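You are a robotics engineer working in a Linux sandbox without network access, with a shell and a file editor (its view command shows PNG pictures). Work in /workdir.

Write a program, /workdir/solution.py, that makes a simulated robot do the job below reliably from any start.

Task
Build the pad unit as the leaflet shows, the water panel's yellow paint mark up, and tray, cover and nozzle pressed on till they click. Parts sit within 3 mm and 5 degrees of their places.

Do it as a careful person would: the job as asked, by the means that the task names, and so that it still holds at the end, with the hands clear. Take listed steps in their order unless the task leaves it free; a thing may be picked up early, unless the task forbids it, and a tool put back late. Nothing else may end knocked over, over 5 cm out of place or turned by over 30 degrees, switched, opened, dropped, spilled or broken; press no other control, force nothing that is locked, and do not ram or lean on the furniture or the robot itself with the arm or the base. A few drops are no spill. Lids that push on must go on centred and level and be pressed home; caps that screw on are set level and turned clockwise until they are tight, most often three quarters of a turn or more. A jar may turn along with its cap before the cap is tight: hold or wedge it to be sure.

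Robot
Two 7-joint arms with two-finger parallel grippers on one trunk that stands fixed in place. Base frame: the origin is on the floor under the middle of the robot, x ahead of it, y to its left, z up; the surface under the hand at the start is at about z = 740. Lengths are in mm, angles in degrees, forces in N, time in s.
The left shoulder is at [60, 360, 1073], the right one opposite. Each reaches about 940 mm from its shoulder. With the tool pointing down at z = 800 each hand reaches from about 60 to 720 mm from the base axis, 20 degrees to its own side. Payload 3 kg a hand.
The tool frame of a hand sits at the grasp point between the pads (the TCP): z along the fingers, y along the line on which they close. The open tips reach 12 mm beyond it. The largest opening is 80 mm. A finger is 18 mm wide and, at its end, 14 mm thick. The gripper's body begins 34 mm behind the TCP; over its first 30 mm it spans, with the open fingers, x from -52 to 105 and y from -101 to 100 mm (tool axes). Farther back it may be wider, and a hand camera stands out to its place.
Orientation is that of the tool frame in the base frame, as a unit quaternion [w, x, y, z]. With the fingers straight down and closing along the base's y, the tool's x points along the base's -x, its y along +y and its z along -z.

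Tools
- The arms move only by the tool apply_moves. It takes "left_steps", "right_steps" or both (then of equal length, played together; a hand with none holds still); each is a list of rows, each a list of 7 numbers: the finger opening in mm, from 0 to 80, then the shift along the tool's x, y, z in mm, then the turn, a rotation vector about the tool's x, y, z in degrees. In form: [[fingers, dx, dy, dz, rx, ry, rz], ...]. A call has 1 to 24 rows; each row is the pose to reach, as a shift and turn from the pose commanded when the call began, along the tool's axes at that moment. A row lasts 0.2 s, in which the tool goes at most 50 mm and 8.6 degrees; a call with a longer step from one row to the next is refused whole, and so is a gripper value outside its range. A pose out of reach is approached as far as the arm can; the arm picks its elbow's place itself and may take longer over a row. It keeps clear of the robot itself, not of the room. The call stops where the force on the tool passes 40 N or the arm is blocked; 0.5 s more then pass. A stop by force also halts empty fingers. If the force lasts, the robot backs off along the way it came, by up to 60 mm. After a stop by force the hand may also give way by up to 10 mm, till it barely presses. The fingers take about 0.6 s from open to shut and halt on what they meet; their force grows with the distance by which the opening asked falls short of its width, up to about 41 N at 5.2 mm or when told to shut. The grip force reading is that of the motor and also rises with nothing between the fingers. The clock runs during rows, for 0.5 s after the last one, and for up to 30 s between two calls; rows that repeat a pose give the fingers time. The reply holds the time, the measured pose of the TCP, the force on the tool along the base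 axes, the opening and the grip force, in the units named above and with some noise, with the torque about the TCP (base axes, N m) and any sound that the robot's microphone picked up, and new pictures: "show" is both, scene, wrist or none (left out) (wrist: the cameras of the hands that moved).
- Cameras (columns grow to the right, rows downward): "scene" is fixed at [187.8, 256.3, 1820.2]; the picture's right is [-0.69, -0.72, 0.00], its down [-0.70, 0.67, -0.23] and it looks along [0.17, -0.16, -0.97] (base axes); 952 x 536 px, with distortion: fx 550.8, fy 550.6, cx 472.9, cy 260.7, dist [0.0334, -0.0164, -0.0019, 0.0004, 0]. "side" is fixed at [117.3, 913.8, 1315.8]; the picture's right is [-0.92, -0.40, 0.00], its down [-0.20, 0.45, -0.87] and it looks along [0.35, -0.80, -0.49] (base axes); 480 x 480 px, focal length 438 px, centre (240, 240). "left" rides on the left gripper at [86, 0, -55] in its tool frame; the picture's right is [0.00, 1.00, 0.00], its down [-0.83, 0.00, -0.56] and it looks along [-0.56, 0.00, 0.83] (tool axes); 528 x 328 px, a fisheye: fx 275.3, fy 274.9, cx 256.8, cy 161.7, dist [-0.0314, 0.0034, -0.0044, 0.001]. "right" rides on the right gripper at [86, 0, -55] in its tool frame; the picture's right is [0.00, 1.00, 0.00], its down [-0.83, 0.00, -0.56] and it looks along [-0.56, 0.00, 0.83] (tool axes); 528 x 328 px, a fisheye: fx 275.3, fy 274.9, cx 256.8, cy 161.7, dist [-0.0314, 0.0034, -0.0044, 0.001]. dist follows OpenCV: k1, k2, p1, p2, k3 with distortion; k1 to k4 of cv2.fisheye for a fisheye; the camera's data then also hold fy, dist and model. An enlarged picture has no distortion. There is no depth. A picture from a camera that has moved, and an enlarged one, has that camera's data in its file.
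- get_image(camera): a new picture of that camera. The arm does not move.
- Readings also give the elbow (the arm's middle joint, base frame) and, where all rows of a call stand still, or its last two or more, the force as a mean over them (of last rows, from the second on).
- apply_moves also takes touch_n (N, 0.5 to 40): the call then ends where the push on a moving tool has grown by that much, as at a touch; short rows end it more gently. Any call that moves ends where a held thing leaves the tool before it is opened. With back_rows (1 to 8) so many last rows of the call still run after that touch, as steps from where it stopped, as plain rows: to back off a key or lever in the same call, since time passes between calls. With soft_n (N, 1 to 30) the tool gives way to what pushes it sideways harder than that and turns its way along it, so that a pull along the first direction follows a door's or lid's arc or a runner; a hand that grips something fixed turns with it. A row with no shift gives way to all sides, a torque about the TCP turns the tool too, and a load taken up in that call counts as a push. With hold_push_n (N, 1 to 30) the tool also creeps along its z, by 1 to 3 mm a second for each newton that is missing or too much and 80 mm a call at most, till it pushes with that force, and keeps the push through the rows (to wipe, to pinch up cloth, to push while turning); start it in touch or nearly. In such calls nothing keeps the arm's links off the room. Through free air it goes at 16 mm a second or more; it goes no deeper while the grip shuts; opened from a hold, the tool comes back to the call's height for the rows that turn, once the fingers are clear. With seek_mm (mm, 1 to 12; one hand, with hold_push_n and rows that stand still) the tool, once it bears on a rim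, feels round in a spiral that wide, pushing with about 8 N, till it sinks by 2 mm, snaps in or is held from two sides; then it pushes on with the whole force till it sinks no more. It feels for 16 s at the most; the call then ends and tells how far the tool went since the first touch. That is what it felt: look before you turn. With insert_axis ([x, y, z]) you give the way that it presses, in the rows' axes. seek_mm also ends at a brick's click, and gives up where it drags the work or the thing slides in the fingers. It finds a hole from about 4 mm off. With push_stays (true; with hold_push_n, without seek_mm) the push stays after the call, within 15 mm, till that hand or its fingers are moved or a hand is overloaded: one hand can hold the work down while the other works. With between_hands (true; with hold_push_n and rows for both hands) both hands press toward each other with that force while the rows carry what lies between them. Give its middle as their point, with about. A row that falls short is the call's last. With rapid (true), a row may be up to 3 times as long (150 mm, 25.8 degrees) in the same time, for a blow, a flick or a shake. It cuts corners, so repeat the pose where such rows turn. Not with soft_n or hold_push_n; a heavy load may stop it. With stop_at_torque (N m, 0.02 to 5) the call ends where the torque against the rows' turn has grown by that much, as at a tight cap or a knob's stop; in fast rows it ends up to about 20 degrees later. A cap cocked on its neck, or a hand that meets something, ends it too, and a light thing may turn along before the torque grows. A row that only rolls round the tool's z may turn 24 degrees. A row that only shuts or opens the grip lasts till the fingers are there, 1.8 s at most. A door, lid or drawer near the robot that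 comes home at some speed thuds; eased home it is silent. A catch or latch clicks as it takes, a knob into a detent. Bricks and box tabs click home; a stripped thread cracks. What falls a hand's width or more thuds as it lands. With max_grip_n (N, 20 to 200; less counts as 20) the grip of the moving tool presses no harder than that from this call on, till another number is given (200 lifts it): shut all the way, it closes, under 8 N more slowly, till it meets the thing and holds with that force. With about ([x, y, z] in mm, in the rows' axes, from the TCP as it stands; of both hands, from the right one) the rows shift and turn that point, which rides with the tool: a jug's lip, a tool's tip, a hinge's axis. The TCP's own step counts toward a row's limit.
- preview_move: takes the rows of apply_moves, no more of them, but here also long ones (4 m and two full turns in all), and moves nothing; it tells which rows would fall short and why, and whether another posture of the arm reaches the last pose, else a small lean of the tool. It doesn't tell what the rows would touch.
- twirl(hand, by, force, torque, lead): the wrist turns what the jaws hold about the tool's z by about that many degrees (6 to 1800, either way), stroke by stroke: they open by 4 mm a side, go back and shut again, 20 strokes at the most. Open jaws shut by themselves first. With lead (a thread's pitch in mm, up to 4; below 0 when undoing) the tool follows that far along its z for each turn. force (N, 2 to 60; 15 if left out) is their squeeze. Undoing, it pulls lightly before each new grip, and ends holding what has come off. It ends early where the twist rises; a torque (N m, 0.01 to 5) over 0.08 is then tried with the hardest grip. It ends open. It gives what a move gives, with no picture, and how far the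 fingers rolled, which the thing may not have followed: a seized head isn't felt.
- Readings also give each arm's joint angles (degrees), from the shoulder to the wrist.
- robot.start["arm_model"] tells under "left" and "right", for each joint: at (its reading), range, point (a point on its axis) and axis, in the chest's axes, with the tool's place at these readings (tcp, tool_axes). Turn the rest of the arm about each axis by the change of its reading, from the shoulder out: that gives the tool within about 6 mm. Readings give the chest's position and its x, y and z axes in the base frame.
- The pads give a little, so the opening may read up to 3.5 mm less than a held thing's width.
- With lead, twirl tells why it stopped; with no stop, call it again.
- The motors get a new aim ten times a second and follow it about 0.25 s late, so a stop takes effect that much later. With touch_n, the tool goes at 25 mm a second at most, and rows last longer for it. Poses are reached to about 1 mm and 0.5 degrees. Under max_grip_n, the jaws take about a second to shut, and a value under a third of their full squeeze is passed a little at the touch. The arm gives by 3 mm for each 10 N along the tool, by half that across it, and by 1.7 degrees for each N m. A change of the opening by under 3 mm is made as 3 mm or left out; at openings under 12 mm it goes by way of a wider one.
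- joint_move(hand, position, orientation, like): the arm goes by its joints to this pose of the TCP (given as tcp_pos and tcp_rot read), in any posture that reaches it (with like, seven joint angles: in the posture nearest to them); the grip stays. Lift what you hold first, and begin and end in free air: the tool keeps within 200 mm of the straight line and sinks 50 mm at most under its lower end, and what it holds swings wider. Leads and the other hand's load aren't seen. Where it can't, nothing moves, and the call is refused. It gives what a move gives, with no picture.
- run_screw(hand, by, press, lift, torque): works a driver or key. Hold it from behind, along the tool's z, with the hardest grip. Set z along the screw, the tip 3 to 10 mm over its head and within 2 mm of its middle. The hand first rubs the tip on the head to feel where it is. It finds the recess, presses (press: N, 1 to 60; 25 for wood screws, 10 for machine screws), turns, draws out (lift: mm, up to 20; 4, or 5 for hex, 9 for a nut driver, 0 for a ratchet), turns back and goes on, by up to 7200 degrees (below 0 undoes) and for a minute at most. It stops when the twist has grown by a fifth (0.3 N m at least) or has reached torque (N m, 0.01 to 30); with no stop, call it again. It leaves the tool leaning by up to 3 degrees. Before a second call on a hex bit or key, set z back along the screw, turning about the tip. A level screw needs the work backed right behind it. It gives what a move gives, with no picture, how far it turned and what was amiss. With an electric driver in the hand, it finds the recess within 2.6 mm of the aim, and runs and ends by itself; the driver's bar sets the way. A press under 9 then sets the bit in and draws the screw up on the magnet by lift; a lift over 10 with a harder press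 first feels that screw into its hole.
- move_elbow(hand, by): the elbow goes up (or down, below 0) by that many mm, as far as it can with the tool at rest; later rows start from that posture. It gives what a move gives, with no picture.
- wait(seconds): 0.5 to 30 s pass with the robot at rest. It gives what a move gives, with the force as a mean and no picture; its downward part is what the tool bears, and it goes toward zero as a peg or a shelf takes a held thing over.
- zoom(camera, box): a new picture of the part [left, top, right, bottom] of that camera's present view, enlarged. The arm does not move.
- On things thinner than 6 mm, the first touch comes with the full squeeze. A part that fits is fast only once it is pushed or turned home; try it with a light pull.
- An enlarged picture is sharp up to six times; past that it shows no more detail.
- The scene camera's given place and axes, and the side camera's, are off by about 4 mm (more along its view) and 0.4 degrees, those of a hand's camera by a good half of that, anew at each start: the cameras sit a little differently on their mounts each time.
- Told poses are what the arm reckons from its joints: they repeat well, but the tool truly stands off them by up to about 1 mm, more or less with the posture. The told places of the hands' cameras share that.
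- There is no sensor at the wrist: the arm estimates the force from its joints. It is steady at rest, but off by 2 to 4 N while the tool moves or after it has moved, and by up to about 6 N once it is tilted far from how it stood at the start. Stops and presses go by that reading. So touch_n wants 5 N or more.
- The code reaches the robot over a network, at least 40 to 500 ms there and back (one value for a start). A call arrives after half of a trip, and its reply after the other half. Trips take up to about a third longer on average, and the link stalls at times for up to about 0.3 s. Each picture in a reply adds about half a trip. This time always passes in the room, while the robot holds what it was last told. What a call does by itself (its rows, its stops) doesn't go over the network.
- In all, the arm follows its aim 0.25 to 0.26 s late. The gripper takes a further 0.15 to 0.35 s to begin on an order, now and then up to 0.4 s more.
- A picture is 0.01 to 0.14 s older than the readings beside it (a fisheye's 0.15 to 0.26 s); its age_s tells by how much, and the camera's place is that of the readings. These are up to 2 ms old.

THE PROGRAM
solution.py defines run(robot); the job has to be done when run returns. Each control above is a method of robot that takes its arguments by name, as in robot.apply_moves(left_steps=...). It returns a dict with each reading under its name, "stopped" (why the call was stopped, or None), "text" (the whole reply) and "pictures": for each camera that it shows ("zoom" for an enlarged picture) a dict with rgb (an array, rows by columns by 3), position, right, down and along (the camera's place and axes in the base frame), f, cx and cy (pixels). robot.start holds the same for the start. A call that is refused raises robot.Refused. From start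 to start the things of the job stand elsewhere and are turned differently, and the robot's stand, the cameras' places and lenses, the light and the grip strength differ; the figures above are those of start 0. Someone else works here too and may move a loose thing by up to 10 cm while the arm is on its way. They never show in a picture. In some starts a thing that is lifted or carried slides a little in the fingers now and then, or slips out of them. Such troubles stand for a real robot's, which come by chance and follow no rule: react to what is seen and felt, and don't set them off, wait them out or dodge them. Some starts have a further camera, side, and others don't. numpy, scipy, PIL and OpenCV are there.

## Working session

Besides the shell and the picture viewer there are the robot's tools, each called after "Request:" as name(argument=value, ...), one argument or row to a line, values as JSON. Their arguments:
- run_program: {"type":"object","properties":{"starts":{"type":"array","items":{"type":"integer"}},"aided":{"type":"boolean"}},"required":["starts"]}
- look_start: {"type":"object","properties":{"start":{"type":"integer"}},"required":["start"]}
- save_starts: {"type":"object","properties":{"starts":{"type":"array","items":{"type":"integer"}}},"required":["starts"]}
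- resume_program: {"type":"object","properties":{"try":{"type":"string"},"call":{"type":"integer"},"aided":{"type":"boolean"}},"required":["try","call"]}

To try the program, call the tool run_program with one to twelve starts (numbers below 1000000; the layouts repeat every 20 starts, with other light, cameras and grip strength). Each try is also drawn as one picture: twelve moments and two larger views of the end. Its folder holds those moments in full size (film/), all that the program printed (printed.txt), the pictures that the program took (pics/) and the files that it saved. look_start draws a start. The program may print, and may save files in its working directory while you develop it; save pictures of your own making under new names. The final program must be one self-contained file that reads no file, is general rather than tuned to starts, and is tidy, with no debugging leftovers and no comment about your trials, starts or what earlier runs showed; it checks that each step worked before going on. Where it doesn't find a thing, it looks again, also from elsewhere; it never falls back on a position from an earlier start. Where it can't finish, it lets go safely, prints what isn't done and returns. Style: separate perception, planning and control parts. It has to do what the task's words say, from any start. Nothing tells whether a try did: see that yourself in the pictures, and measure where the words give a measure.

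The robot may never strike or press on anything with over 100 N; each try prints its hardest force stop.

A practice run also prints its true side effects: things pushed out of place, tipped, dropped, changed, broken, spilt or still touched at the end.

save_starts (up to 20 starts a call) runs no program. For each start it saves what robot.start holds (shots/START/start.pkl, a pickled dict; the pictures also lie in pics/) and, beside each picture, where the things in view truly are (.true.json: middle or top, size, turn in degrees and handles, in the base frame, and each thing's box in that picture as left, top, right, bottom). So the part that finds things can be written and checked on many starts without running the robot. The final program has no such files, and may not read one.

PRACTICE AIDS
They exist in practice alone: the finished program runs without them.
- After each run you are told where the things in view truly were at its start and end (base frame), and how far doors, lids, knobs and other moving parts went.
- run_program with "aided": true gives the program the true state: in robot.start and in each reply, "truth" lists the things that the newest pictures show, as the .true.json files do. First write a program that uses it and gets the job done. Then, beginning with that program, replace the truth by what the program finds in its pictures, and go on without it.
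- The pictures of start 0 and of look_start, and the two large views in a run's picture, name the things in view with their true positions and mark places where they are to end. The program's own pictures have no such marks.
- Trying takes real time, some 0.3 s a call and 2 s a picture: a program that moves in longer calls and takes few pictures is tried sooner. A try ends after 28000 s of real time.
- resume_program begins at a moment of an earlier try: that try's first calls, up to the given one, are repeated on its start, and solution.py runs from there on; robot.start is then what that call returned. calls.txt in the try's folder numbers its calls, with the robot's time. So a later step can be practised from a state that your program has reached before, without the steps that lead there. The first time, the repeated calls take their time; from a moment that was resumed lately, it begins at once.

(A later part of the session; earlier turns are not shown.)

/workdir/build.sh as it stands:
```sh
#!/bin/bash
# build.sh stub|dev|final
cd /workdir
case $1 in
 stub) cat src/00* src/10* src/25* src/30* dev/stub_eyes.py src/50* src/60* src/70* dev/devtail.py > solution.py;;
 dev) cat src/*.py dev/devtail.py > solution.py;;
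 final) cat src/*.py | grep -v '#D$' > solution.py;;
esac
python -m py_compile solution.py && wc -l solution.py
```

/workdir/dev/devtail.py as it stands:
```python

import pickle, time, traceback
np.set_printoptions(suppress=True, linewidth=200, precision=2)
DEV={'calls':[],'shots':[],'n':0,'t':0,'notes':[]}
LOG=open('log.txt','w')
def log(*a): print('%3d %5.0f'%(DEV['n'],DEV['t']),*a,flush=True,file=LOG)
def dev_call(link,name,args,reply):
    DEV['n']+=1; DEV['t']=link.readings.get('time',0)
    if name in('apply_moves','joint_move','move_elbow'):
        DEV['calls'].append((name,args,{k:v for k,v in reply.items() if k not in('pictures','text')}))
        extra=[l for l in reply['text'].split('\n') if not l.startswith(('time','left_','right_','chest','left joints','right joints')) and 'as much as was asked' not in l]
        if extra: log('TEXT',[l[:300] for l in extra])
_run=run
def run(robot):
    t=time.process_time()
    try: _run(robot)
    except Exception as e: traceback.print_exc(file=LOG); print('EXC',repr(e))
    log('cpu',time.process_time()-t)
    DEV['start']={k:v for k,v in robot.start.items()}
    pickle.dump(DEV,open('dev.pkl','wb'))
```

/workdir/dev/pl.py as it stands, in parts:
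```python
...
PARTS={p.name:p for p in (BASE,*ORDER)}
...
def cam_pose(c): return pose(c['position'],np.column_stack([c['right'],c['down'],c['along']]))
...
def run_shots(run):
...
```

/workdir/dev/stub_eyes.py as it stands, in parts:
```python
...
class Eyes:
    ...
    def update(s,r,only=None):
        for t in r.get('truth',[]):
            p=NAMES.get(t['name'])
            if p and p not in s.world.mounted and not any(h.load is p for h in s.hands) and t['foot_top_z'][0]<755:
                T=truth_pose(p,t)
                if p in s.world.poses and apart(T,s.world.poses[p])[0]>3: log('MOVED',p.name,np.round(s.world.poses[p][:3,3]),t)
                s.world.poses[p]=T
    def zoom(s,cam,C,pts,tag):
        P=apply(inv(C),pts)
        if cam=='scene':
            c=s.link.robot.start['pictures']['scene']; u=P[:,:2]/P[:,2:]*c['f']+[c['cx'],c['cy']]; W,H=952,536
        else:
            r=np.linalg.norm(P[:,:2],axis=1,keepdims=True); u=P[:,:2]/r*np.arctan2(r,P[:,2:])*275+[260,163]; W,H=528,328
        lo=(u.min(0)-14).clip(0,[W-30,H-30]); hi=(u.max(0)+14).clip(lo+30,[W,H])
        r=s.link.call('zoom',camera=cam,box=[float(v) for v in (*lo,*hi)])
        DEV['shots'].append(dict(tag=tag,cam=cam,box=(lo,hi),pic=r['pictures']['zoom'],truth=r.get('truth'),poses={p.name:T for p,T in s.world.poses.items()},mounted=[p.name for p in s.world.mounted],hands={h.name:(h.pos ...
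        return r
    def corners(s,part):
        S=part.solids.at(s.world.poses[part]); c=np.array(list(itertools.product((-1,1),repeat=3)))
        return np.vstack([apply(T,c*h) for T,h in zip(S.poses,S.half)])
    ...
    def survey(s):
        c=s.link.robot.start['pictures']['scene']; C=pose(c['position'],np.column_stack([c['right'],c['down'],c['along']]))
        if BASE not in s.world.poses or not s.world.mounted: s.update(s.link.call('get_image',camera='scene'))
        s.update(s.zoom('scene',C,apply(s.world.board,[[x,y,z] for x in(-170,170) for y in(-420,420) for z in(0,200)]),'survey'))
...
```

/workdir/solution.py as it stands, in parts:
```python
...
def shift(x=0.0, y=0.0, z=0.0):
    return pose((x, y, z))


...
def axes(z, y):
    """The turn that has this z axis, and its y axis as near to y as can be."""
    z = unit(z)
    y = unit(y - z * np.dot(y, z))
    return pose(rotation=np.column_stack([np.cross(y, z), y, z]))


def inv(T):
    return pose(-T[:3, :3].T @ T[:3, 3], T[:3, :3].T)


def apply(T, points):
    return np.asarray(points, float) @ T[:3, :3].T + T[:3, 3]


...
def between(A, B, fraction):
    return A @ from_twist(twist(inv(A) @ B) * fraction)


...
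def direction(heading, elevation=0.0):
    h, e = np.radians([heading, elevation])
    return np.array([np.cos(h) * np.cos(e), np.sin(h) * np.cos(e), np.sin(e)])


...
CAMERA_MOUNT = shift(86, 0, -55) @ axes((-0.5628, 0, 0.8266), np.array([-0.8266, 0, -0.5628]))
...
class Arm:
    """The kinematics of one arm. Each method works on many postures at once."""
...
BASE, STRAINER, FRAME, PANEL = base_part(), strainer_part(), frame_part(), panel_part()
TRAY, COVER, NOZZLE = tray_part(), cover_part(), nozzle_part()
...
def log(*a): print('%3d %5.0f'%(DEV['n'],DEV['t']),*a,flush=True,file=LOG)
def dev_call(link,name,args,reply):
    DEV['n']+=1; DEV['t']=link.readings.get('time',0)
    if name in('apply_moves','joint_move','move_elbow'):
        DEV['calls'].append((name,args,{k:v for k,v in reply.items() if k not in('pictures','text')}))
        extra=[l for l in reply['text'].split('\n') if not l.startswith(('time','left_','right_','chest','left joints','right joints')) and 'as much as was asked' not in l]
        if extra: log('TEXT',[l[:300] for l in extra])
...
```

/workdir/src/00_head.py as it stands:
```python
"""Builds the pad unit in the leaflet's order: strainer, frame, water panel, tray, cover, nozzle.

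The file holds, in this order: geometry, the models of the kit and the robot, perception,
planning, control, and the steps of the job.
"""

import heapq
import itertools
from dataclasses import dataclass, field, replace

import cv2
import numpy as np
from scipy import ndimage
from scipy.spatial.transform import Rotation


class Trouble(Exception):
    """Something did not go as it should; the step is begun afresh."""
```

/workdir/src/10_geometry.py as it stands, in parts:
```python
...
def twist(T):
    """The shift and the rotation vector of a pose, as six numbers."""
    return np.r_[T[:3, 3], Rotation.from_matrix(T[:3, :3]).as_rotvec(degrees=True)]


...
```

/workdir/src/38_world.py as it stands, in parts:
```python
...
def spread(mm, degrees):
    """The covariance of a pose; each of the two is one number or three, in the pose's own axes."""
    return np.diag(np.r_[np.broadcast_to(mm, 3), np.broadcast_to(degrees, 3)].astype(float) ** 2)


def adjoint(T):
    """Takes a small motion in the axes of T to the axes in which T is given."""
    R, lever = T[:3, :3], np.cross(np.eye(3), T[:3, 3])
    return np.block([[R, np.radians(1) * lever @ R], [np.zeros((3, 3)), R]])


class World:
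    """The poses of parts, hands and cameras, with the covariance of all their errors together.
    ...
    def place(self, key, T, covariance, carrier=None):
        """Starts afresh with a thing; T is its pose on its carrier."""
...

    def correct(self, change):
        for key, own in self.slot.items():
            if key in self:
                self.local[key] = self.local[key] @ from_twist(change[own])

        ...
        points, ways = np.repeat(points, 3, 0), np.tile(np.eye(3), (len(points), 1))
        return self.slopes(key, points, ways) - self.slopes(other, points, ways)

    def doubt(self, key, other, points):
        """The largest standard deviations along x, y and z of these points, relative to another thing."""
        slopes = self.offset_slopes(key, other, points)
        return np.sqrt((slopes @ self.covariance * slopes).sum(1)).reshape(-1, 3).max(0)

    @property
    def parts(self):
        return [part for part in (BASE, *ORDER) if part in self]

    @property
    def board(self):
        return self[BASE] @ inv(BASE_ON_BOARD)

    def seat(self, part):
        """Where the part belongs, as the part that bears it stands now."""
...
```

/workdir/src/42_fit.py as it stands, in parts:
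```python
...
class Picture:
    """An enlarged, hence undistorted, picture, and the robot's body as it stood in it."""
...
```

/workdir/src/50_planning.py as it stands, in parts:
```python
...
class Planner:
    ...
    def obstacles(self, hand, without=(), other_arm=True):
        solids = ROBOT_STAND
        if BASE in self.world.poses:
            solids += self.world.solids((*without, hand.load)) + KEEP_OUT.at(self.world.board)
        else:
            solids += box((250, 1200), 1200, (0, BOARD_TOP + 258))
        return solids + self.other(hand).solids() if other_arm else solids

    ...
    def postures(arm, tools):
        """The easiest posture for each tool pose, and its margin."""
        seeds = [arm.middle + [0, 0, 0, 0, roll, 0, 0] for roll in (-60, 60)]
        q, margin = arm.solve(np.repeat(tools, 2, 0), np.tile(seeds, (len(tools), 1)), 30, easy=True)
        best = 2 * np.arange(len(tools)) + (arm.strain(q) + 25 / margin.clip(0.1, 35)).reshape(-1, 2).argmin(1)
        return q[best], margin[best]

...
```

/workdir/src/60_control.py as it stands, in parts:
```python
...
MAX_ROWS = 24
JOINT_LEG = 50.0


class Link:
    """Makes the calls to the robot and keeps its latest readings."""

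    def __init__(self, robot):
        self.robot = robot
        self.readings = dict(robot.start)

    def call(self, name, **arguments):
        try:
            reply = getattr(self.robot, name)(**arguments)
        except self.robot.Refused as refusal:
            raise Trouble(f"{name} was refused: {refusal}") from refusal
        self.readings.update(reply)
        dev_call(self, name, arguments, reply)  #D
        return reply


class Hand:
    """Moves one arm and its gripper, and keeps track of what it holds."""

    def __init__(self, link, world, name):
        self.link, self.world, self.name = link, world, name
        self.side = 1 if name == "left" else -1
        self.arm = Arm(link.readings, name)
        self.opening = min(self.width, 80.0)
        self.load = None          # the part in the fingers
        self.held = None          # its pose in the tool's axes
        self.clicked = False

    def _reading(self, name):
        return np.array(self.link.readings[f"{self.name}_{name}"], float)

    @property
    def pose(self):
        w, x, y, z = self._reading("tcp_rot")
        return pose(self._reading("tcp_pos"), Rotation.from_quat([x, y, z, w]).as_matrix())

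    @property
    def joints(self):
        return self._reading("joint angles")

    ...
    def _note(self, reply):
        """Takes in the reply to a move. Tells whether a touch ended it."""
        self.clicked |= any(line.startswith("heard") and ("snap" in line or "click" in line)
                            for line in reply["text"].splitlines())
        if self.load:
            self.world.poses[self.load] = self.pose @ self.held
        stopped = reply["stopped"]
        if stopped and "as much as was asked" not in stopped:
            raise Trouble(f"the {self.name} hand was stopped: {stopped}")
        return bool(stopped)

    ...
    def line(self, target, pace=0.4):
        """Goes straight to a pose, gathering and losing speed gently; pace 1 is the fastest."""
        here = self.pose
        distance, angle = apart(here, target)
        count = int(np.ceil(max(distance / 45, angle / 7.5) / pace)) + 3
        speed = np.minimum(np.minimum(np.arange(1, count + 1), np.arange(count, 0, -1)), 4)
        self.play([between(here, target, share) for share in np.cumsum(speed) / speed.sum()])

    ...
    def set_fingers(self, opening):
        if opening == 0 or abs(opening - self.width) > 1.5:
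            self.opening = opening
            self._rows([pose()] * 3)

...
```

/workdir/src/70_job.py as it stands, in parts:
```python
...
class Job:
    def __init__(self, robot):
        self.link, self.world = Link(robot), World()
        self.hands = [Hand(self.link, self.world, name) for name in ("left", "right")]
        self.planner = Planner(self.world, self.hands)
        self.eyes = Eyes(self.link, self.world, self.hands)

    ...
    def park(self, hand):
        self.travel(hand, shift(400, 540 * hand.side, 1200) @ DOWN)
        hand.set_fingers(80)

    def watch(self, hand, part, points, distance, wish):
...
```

View /workdir/v/m.png

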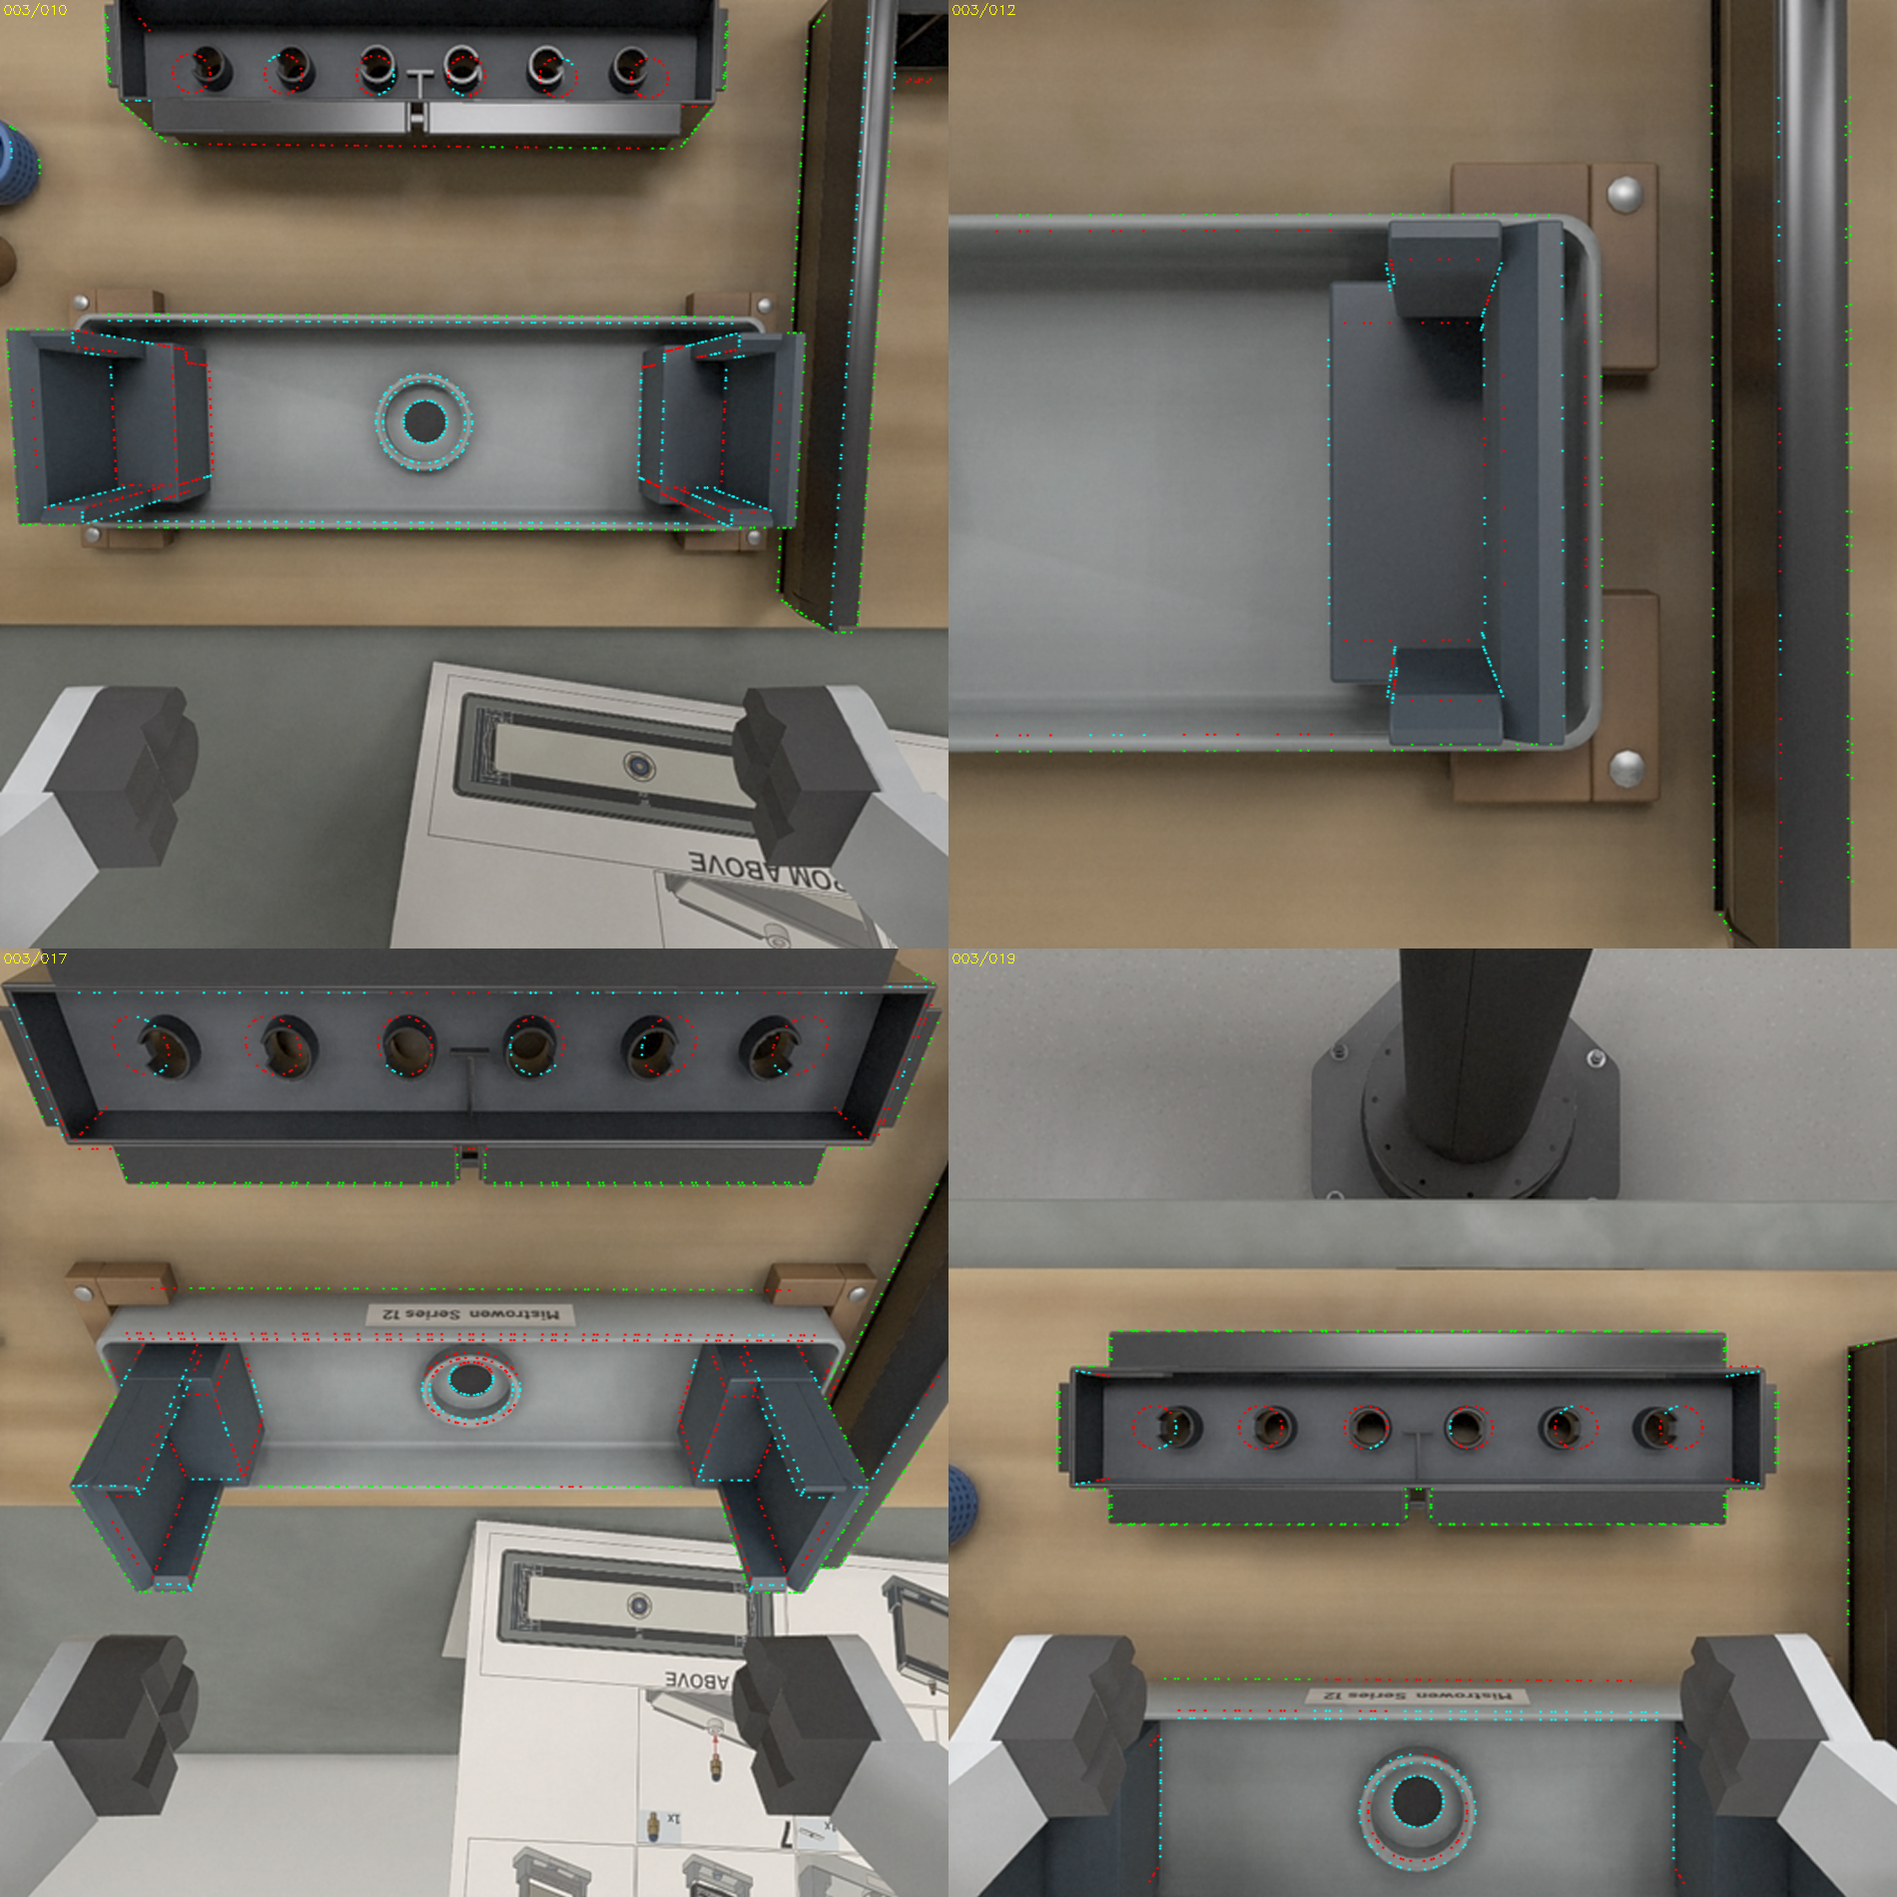

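```bash
cd /workdir && python - <<'E'
import re
for p in ('src/50_planning.py','src/70_job.py','src/60_control.py','dev/stub_eyes.py'):
    s=open(p).read()
    s=re.sub(r'world\.poses\[(\w+)\]',r'world[\1]',s).replace('in self.world.poses','in self.world')
    open(p,'w').write(s)
p='src/38_world.py'; s=open(p).read()
s=s.replace('''    def correct(self''','''    def fade(self, key, kept, covariance):
        """Keeps only a share of what is known of an error whose covariance is otherwise as given."""
        own = self.slot[key]
        self.local[key] = between(pose(), self.local[key], kept)
        self.covariance[own] *= kept
        self.covariance[:, own] *= kept
        self.covariance[own, own] += (1 - kept ** 2) * covariance

    def carry(self, key, carrier):
        """Hands a thing over to another carrier, or with None sets it down, where it is."""
        T, own, moves = self[key], self.slot[key], np.eye(len(self.covariance))
        for holder, sign in ((self.carrier[key], 1), (carrier, -1)):
            if holder is not None:
                moves[own, self.slot[holder]] += sign * adjoint(inv(T) @ self[holder])
        self.covariance = moves @ self.covariance @ moves.T
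        self.local[key], self.carrier[key] = T if carrier is None else inv(self[carrier]) @ T, carrier

    def correct(self''')
open(p,'w').write(s)
p='src/60_control.py'; s=open(p).read()
a=s.index("class Link:"); b=s.index("    @property\n    def joints")
s=s[:a]+'''class Link:
    """Makes the calls to the robot, keeps its latest readings and tells the world of them."""

    def __init__(self, robot, world):
        self.robot, self.world = robot, world
        self.readings, self.postures = {}, {}
        self.at_rest = True
        self._take_in(robot.start)

    def call(self, name, **arguments):
        try:
            reply = getattr(self.robot, name)(**arguments)
        except self.robot.Refused as refusal:
            raise Refusal(f"{name} was refused: {refusal}") from refusal
        self.at_rest = name in ("wait", "zoom")
        self._take_in(reply)
        dev_call(self, name, arguments, reply)  #D
        return reply

    def _take_in(self, reply):
        self.readings.update(reply)
        for side in SIDES:
            w, x, y, z = self.readings[f"{side}_tcp_rot"]
            told = pose(self.readings[f"{side}_tcp_pos"], Rotation.from_quat([x, y, z, w]).as_matrix())
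            self.world.local[f"{side} as told"] = told
            posture = np.array(self.readings[f"{side}_joint angles"])
            if side in self.postures:
                self.world.fade(f"{side} tool", np.exp(-np.abs(posture - self.postures[side]).max() / 70), ARM_ERROR)
            else:
                self.world.place(f"{side} tool", pose(), ARM_ERROR, f"{side} as told")
            self.postures[side] = posture


class Hand:
    """Moves one arm and its gripper, and keeps track of what it holds."""

    def __init__(self, link, world, name):
        self.link, self.world, self.name = link, world, name
        self.side, self.tool = SIDES[name], f"{name} tool"
        self.arm = Arm(link.readings, name)
        self.opening = min(self.width, 80.0)
        self.load = None
        self.clicked = False

    def _reading(self, name):
        return np.array(self.link.readings[f"{self.name}_{name}"], float)

    @property
    def pose(self):
        return self.world[self.tool]

    @property
    def held(self):
        """The load's pose in the tool's axes."""
        return self.world.local[self.load]

'''+s[b:]
s=s.replace('''        if self.load:
            self.world[self.load] = self.pose @ self.held
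''','')
s=s.replace('''        self.load, self.held = part, inv(self.pose) @ self.world[part]
''','''        self.load = part
        self.world.carry(part, self.tool)
''')
s=s.replace('''        self.load = None
        self.set_fingers(opening)''','''        if self.load and self.world.carrier[self.load] == self.tool:
            self.world.carry(self.load, None)
        self.load = None
        self.set_fingers(opening)''')
s=s.replace('''JOINT_LEG = 50.0
''','''JOINT_LEG = 50.0
SIDES = {"left": 1, "right": -1}
ARM_ERROR = spread(0.55, 0.06)
''')
open(p,'w').write(s)
p='src/00_head.py'; s=open(p).read()
s=s.rstrip('\n')+'''


class Refusal(Trouble):
    """The robot refused a call, and nothing has moved."""


'''
open(p,'w').write(s)
p='src/70_job.py'; s=open(p).read()
s=s.replace("self.link, self.world = Link(robot), World()","self.world = World()\n        self.link = Link(robot, self.world)")
open(p,'w').write(s)
p='dev/stub_eyes.py'; s=open(p).read()
s=s.replace("p in s.world.poses","p in s.world").replace("s.world[p]=T","s.world.place(p,T,spread(1,1))").replace("{p.name:T for p,T in s.world.poses.items()}","{p.name:s.world[p] for p in s.world.parts}").replace("not in s.world.poses","not in s.world")
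open(p,'w').write(s)
E
sed -i 's#stub) cat src/00\* src/10\* src/25\* src/30\* dev/stub_eyes.py#stub) cat src/[0-3]* dev/stub_eyes.py#' build.sh
cat > dev/m1.py <<'E'
def run_model(robot):
    job=Job(robot); W=job.world; P=job.planner; E=job.eyes
    for hand in job.hands:
        hand.line(shift(z=max(0, 1150 - hand.pose[2, 3])) @ hand.pose); job.park(hand)
    E.survey()
    spots={BASE:[(0,-125,60),(0,0,20),(0,125,60)],TRAY:[(0,-95,-20),(0,0,-20),(0,95,-20)],FRAME:[(0,-115,20),(0,0,10),(0,115,20),(0,-125,260),(0,125,260)],COVER:[(0,0,-10),(0,-105,-20)],STRAINER:[(0,0,12)],NOZZLE:[(0,0,7)],PANEL:[(0,0,0)]}
    size={BASE:75,TRAY:62,FRAME:55,COVER:40,STRAINER:32,NOZZLE:34,PANEL:180}
    L,R=job.hands
    todo=[(L,FRAME,[(180,80),(180,40),(90,35),(135,50),(45,50),(-90,55),(0,60)],330),(L,TRAY,[(180,80),(180,30),(110,45),(60,60)],260),(L,BASE,[(180,75),(100,55),(0,65),(50,50)],290),
          (R,TRAY,[(-100,65),(-140,35),(0,70)],260),(R,BASE,[(-150,45),(-40,55)],290),(R,STRAINER,[(180,30),(160,75)],170),(R,NOZZLE,[(160,45),(90,80),(20,55)],190),(L,PANEL,[(110,25),(160,35)],420)]
    last=None
    for hand,part,dirs,dist in todo:
        if last is not None and last is not hand: job.park(last)
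        last=hand
        for h,e in dirs:
            try:
                if not job.watch(hand,part,apply(W[part],spots[part]),dist,[direction(h,e)]): continue
            except Trouble as t: log('T',t); continue
            r=job.link.call('wait',seconds=.5)
            C=hand.pose@CAMERA_MOUNT; c=np.array(list(itertools.product((-1,1),repeat=3)))
            E.zoom(hand.name,C,E.corners(part),'whole '+part.name)
            for p in {part,COVER if part is FRAME else part}:
                if len(spots[p])>1:
                    for s in spots[p]:
                        r=E.zoom(hand.name,C,apply(W[p],s)+np.r_[C[:3,:2].T,-C[:3,:2].T]*size[p]*.75,'spot '+p.name)
    log(list(r))
_run=run_model
E
./build.sh stub; cat dev/m1.py >> solution.py
```

```text
1252 solution.py
```

Request:
run_program(
  starts=[7],
  aided=true,
)

```text
start 7: the program ran to its end; ended at 199 s after 211 calls; force stops 0; side effects: none; picture: runs/019_start7/film.png
truly, at the start (base frame, mm): drain strainer middle [464.0, -275.0, 764.0], turned -105.0 degrees; short pad frame middle [529.0, 257.0, 780.0], turned -90.0 degrees; small water panel middle [530.0, -380.0, 878.0], turned -31.0 degrees; black water tray middle [430.0, -65.0, 777.0], turned -90.0 degrees; splash cover middle [555.0, 257.0, 765.0], turned 0.0 degrees; feed nozzle middle [560.0, -312.0, 762.0], turned -16.0 degrees; pad kit board middle [530.0, -20.0, 761.0], turned -90.0 degrees; drain base middle [590.0, -65.0, 804.0], turned -90.0 degrees
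truly, at the end (base frame, mm): drain strainer middle [464.0, -275.0, 764.0], turned -105.0 degrees; short pad frame middle [529.0, 257.0, 780.0], turned -90.0 degrees; small water panel middle [530.0, -380.0, 878.0], turned -31.0 degrees; black water tray middle [430.0, -65.0, 777.0], turned -90.0 degrees; splash cover middle [555.0, 257.0, 765.0], turned 0.0 degrees; feed nozzle middle [560.0, -312.0, 762.0], turned -16.0 degrees
```

```bash
cd /workdir && tail -3 runs/019_start7/log.txt | cut -c1-600; cat > dev/p2.py <<'E'
exec(open('/workdir/dev/pl.py').read())
# bundle: sequential filter over the modelling run; saves the fitted camera of each shot
S=[s for s in run_shots('019_start7') if s['cam']!='scene']; mode=sys.argv[1]
W=World()
for p,T in S[0]['poses'].items(): W.place(p,T,W.__class__ and (spread(.05,.02) if p in(BASE,) else spread(.4,.3)))
for p in (STRAINER,TRAY,COVER): W.place(p,W[p],spread((.4,.4,.05),(.03,.03,.3)))
W.place(FRAME,W[FRAME],spread((.05,.4,.4),(.2,.03,.03)))
parts=[p for p in PARTS.values() if p is not PANEL]
for h in('left','right'):
    W.local[h+'told']=pose(); W.place(h+'tool',pose(),spread(.6,.06),h+'told'); W.place(h,CAMERA_MOUNT,spread(2,.25),h+'tool')
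groups=[list(g) for k,g in itertools.groupby(S,lambda s:(s['cam'],tuple(np.round(s['hands'][s['cam']][1]))))]
out={}
for rnd in range(2):
  offs=[]
  for g in groups:
    h=g[0]['cam']; s=g[0]
    W.local[h+'told']=s['hands'][h][0] if mode=='tool' else cam_pose(s['pic'])@inv(CAMERA_MOUNT)
    W.fade(h+'tool',0,spread(.6,.06))
    pics=[Picture(s['pic'],h,s['screens']) for s in g]
    W,sup=fit(W,pics,parts)
    offs.append(twist(W.local[h+'tool']))
    for s in g: out[s['name']]=W[h]
    if rnd: print(g[0]['name'],h,len(g),'off',offs[-1],'cam-tool',apply(inv(s['hands'][h][0]),s['pic']['position'])-[86,0,-55],{p.name:round(float(v),2) for p,v in sup.items() if v})
print('rms',np.sqrt((np.array(offs)**2).mean(0)))
for h in('left','right'): print(h,twist(inv(CAMERA_MOUNT)@W.local[h]))
for p in parts: print(p.name,twist(inv(S[0]['poses'][p])@W[p]))
pickle.dump((out,{p.name:W[p] for p in W.parts}),open('/tmp/bundle_%s.pkl'%mode,'wb'))
E
export OMP_NUM_THREADS=1; python dev/p2.py tool > /tmp/a 2>&1 & python dev/p2.py cam > /tmp/b 2>&1; wait; cat /tmp/a | cut -c1-200; tail -9 /tmp/b
```

```text
209   198 follow left 2 4.6s 96.0 want [ 70  10   0 107 -27  44  57] off 2.6
211   199 ['stopped', 'text', 'time', 'left_tcp_pos', 'left_tcp_rot', 'left_wrist_force', 'left_mean force', 'left_moment', 'left_width', 'left_grasp_force', 'left_joint angles', 'left_elbow', 'right_tcp_pos', 'right_tcp_rot', 'right_wrist_force', 'right_mean force', 'right_moment', 'right_width', 'right_grasp_force', 'right_joint angles', 'right_elbow', 'chest position', 'chest axes', 'truth', 'pictures']
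211   199 cpu 7.254200279
019_start7/1 left 8 off [-0.72 -0.63  0.49  0.04 -0.02 -0.04] cam-tool [-0.7  -0.41  0.17] {'base': 0.66, 'frame': 0.62, 'tray': 0.44, 'cover': 0.89}
019_start7/9 left 8 off [-0.73 -0.52  0.15  0.01  0.03  0.  ] cam-tool [-0.79 -0.21  0.29] {'base': 0.48, 'frame': 0.7, 'tray': 0.6, 'cover': 0.8}
019_start7/17 left 8 off [ 0.63  0.36 -1.13 -0.03 -0.01 -0.02] cam-tool [-0.75  0.5   0.22] {'base': 0.63, 'strainer': 0.5, 'frame': 0.49, 'tray': 0.43, 'cover': 0.44}
019_start7/25 left 8 off [-1.41  0.2   2.4   0.01  0.03  0.05] cam-tool [-0.91 -0.05  0.57] {'base': 0.42, 'strainer': 0.15, 'frame': 0.64, 'tray': 0.63, 'cover': 0.75}
019_start7/33 left 8 off [-0.29  0.54  0.75  0.03  0.08 -0.03] cam-tool [-0.21  0.7   0.09] {'base': 0.69, 'strainer': 0.1, 'frame': 0.52, 'tray': 0.42, 'cover': 0.81}
019_start7/41 left 8 off [-0.98 -1.02  0.89  0.06 -0.34 -0.03] cam-tool [-0.7   0.25  0.11] {'base': 0.27, 'frame': 0.61, 'tray': 0.49, 'cover': 0.68}
019_start7/49 left 8 off [ 1.56 -0.2   0.2   0.01 -0.09 -0.01] cam-tool [-0.08  0.06  0.11] {'base': 0.75, 'frame': 0.52, 'tray': 0.58, 'cover': 0.89}
019_start7/57 left 4 off [-0.2  -0.13 -0.65 -0.05 -0.03  0.04] cam-tool [-0.66 -0.4   0.04] {'base': 0.4, 'frame': 0.84, 'tray': 0.71}
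019_start7/61 left 4 off [-0.71 -0.74 -0.11  0.    0.06 -0.02] cam-tool [-0.37  0.06  0.73] {'base': 0.49, 'strainer': 0.83, 'frame': 0.62, 'tray': 0.52, 'nozzle': 0.8}
019_start7/65 left 4 off [ 1.25  0.67 -0.46 -0.07 -0.02  0.02] cam-tool [-0.73  0.28  0.09] {'base': 0.48, 'strainer': 0.56, 'tray': 0.72, 'nozzle': 0.5}
019_start7/69 left 4 off [ 1.74  0.7  -0.45 -0.07 -0.04  0.04] cam-tool [-0.54  0.35  0.28] {'base': 0.15, 'strainer': 0.69, 'tray': 0.74}
019_start7/73 left 4 off [ 0.7  -0.18 -0.6  -0.02 -0.02  0.03] cam-tool [0.2  0.16 0.6 ] {'base': 0.71, 'frame': 0.38, 'tray': 0.57, 'nozzle': 0.73}
019_start7/77 left 4 off [ 0.71  0.35 -1.22 -0.02  0.02 -0.01] cam-tool [-0.53  0.62  0.47] {'base': 0.67, 'strainer': 0.65, 'nozzle': 0.79}
019_start7/81 left 4 off [ 1.14 -0.34 -0.85  0.02  0.13  0.03] cam-tool [0.09 0.03 0.54] {'base': 0.6, 'strainer': 0.64, 'frame': 0.42, 'tray': 0.49, 'nozzle': 0.79}
019_start7/85 left 4 off [ 1.23  0.11 -1.13 -0.02  0.1   0.05] cam-tool [-0.22  0.49  0.21] {'base': 0.63, 'strainer': 0.68, 'frame': 0.53, 'tray': 0.65, 'nozzle': 0.73}
019_start7/89 right 4 off [ 0.02 -0.1   0.22  0.04 -0.    0.02] cam-tool [ 0.46 -0.43  0.25] {'base': 0.54, 'frame': 0.86, 'tray': 0.73}
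019_start7/93 right 4 off [ 0.02 -0.06  0.3  -0.02 -0.04  0.04] cam-tool [ 0.36 -0.34  0.38] {'base': 0.49, 'frame': 0.75, 'tray': 0.66}
019_start7/97 right 4 off [ 0.27  0.01  0.42 -0.03 -0.   -0.  ] cam-tool [-0.69  0.66  0.19] {'base': 0.78, 'tray': 0.47}
019_start7/101 right 4 off [-0.21 -0.11 -0.19 -0.    0.11 -0.03] cam-tool [ 0.2  -0.67  0.42] {'base': 0.56, 'frame': 0.41, 'tray': 0.77, 'cover': 0.81, 'nozzle': 0.28}
019_start7/105 right 4 off [-0.18  0.12 -0.47 -0.01  0.02 -0.04] cam-tool [-0.19  0.94  0.33] {'base': 0.6, 'strainer': 0.68, 'frame': 0.45, 'tray': 0.6, 'cover': 0.47, 'nozzle': 0.74}
019_start7/109 right 2 off [ 0.27 -0.11 -0.98  0.01  0.01  0.  ] cam-tool [ 0.72 -0.09  0.45] {'strainer': 0.81}
019_start7/111 right 1 off [-0.32  0.25 -0.05 -0.01 -0.01 -0.  ] cam-tool [0.08 0.4  0.89] {'nozzle': 0.81}
019_start7/112 right 2 off [ 0.03  0.12 -0.06  0.    0.   -0.  ] cam-tool [ 0.3  -0.02  1.29] {'nozzle': 0.7}
019_start7/114 left 1 off [ 0.28  0.72 -0.09 -0.04  0.02  0.  ] cam-tool [-0.81  0.27  0.36] {'base': 0.63, 'strainer': 0.79, 'nozzle': 0.69}
019_start7/115 left 1 off [ 0.14  0.49 -0.4  -0.03 -0.   -0.02] cam-tool [-0.67  0.01  0.47] {'base': 0.68, 'strainer': 0.84, 'tray': 0.67, 'nozzle': 0.77}
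rms [0.81 0.44 0.78 0.03 0.09 0.03]
left [ 1.8  -0.52  3.67  0.48 -0.02 -0.06]
right [ 0.57  1.28 -2.09  0.27  0.03 -0.01]
base [-0.09 -0.02 -0.07 -0.01  0.05  0.  ]
strainer [ 0.33  0.72 -0.14  0.    0.   -0.  ]
frame [ 0.19 -0.75 -1.74 -0.01  0.03 -0.04]
tray [ 0.43  0.26  0.16 -0.01 -0.02 -0.07]
cover [-0.81  0.44  0.28  0.02  0.    0.04]
nozzle [-0.86 -0.58  0.57 -0.26  0.1   0.  ]
rms [0.62 0.43 0.79 0.05 0.08 0.04]
left [ 1.55 -1.06  3.02  0.4  -0.01 -0.03]
right [ 0.45  1.35 -2.31  0.15  0.04  0.01]
base [-0.05 -0.07 -0.06  0.01  0.05  0.01]
strainer [ 0.47  0.58 -0.1   0.    0.   -0.  ]
frame [ 0.23 -0.87 -1.95 -0.02  0.01 -0.07]
tray [ 0.37  0.07  0.11  0.   -0.01 -0.05]
cover [-0.9   0.39  0.3   0.01  0.    0.06]
nozzle [-0.04 -0.76  0.62 -0.3  -0.68  0.  ]
```

```bash
cd /workdir && ls -la . src dev && wc -l src/*.py && cat build.sh
```

```text
.:
total 120
drwxr-xr-x 10 agent agent  4096 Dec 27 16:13 .
drwxr-xr-x 22 root  root   4096 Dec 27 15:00 ..
drwxr-xr-x  2 agent agent  4096 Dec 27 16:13 __pycache__
-rwxr-xr-x  1 agent agent   317 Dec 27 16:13 build.sh
drwxr-xr-x  2 agent agent  4096 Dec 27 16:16 dev
-rwxr-xr-x  1 agent agent   298 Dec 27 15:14 last.sh
-rw-r--r--  1 agent agent     0 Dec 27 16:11 log.txt
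drwxr-xr-x  2 agent agent  4096 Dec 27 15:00 pics
drwxr-xr-x 26 agent agent  4096 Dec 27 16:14 runs
drwxr-xr-x 22 agent agent  4096 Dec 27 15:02 shots
-rw-r--r--  1 agent agent 63673 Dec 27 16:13 solution.py
drwxr-xr-x  2 agent agent  4096 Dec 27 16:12 src
drwxr-xr-x  3 agent agent  4096 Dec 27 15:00 start0
-rwxr-xr-x  1 agent agent   239 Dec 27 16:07 tl.sh
drwxr-xr-x  2 agent agent  4096 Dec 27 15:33 v

dev:
total 100
drwxr-xr-x  2 agent agent 4096 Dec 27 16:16 .
drwxr-xr-x 10 agent agent 4096 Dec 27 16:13 ..
-rw-r--r--  1 agent agent 1007 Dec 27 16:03 devtail.py
-rw-r--r--  1 agent agent  891 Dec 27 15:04 e1.py
-rw-r--r--  1 agent agent 1174 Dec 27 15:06 e2.py
-rw-r--r--  1 agent agent  786 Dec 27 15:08 e3.py
-rw-r--r--  1 agent agent 1629 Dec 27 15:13 e4.py
-rw-r--r--  1 agent agent  693 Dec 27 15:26 e5.py
-rw-r--r--  1 agent agent 1312 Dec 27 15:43 e6.py
-rw-r--r--  1 agent agent 2971 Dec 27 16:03 fake.py
-rw-r--r--  1 agent agent  682 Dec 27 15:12 k1.py
-rw-r--r--  1 agent agent 2172 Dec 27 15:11 kin.py
-rw-r--r--  1 agent agent 1753 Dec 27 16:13 m1.py
-rw-r--r--  1 agent agent  769 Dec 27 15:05 mont.py
-rw-r--r--  1 agent agent  565 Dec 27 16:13 p1.py
-rw-r--r--  1 agent agent 1619 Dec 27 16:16 p2.py
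-rw-r--r--  1 agent agent 3930 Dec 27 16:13 pl.py
-rw-r--r--  1 agent agent  945 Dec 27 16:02 sheet.py
-rw-r--r--  1 agent agent 3373 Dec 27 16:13 stub_eyes.py
-rw-r--r--  1 agent agent  864 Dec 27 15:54 t_dbg.py
-rw-r--r--  1 agent agent 1492 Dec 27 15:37 t_links.py
-rw-r--r--  1 agent agent  686 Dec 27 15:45 t_null.py
-rw-r--r--  1 agent agent 1110 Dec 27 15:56 t_plan.py
-rw-r--r--  1 agent agent 1024 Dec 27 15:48 t_tight.py
-rw-r--r--  1 agent agent 4028 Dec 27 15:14 xlib.py

src:
total 92
drwxr-xr-x  2 agent agent  4096 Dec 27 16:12 .
drwxr-xr-x 10 agent agent  4096 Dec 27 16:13 ..
-rw-r--r--  1 agent agent   607 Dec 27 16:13 00_head.py
-rw-r--r--  1 agent agent  5392 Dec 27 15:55 10_geometry.py
-rw-r--r--  1 agent agent  5875 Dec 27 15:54 25_robot.py
-rw-r--r--  1 agent agent  2882 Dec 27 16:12 28_outline.py
-rw-r--r--  1 agent agent  2422 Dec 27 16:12 29_shapes.py
-rw-r--r--  1 agent agent  7652 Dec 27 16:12 30_kit.py
-rw-r--r--  1 agent agent  5511 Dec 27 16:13 38_world.py
-rw-r--r--  1 agent agent 11120 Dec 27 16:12 42_fit.py
-rw-r--r--  1 agent agent 12210 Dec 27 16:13 50_planning.py
-rw-r--r--  1 agent agent  7659 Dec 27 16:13 60_control.py
-rw-r--r--  1 agent agent  7330 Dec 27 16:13 70_job.py
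   24 src/00_head.py
  145 src/10_geometry.py
  106 src/25_robot.py
   57 src/28_outline.py
   47 src/29_shapes.py
  135 src/30_kit.py
  126 src/38_world.py
  195 src/42_fit.py
  215 src/50_planning.py
  172 src/60_control.py
  158 src/70_job.py
 1380 total
#!/bin/bash
# build.sh stub|dev|final
cd /workdir
case $1 in
 stub) cat src/[0-3]* dev/stub_eyes.py src/50* src/60* src/70* dev/devtail.py > solution.py;;
 dev) cat src/*.py dev/devtail.py > solution.py;;
 final) cat src/*.py | grep -v '#D$' > solution.py;;
esac
python -m py_compile solution.py && wc -l solution.py
```

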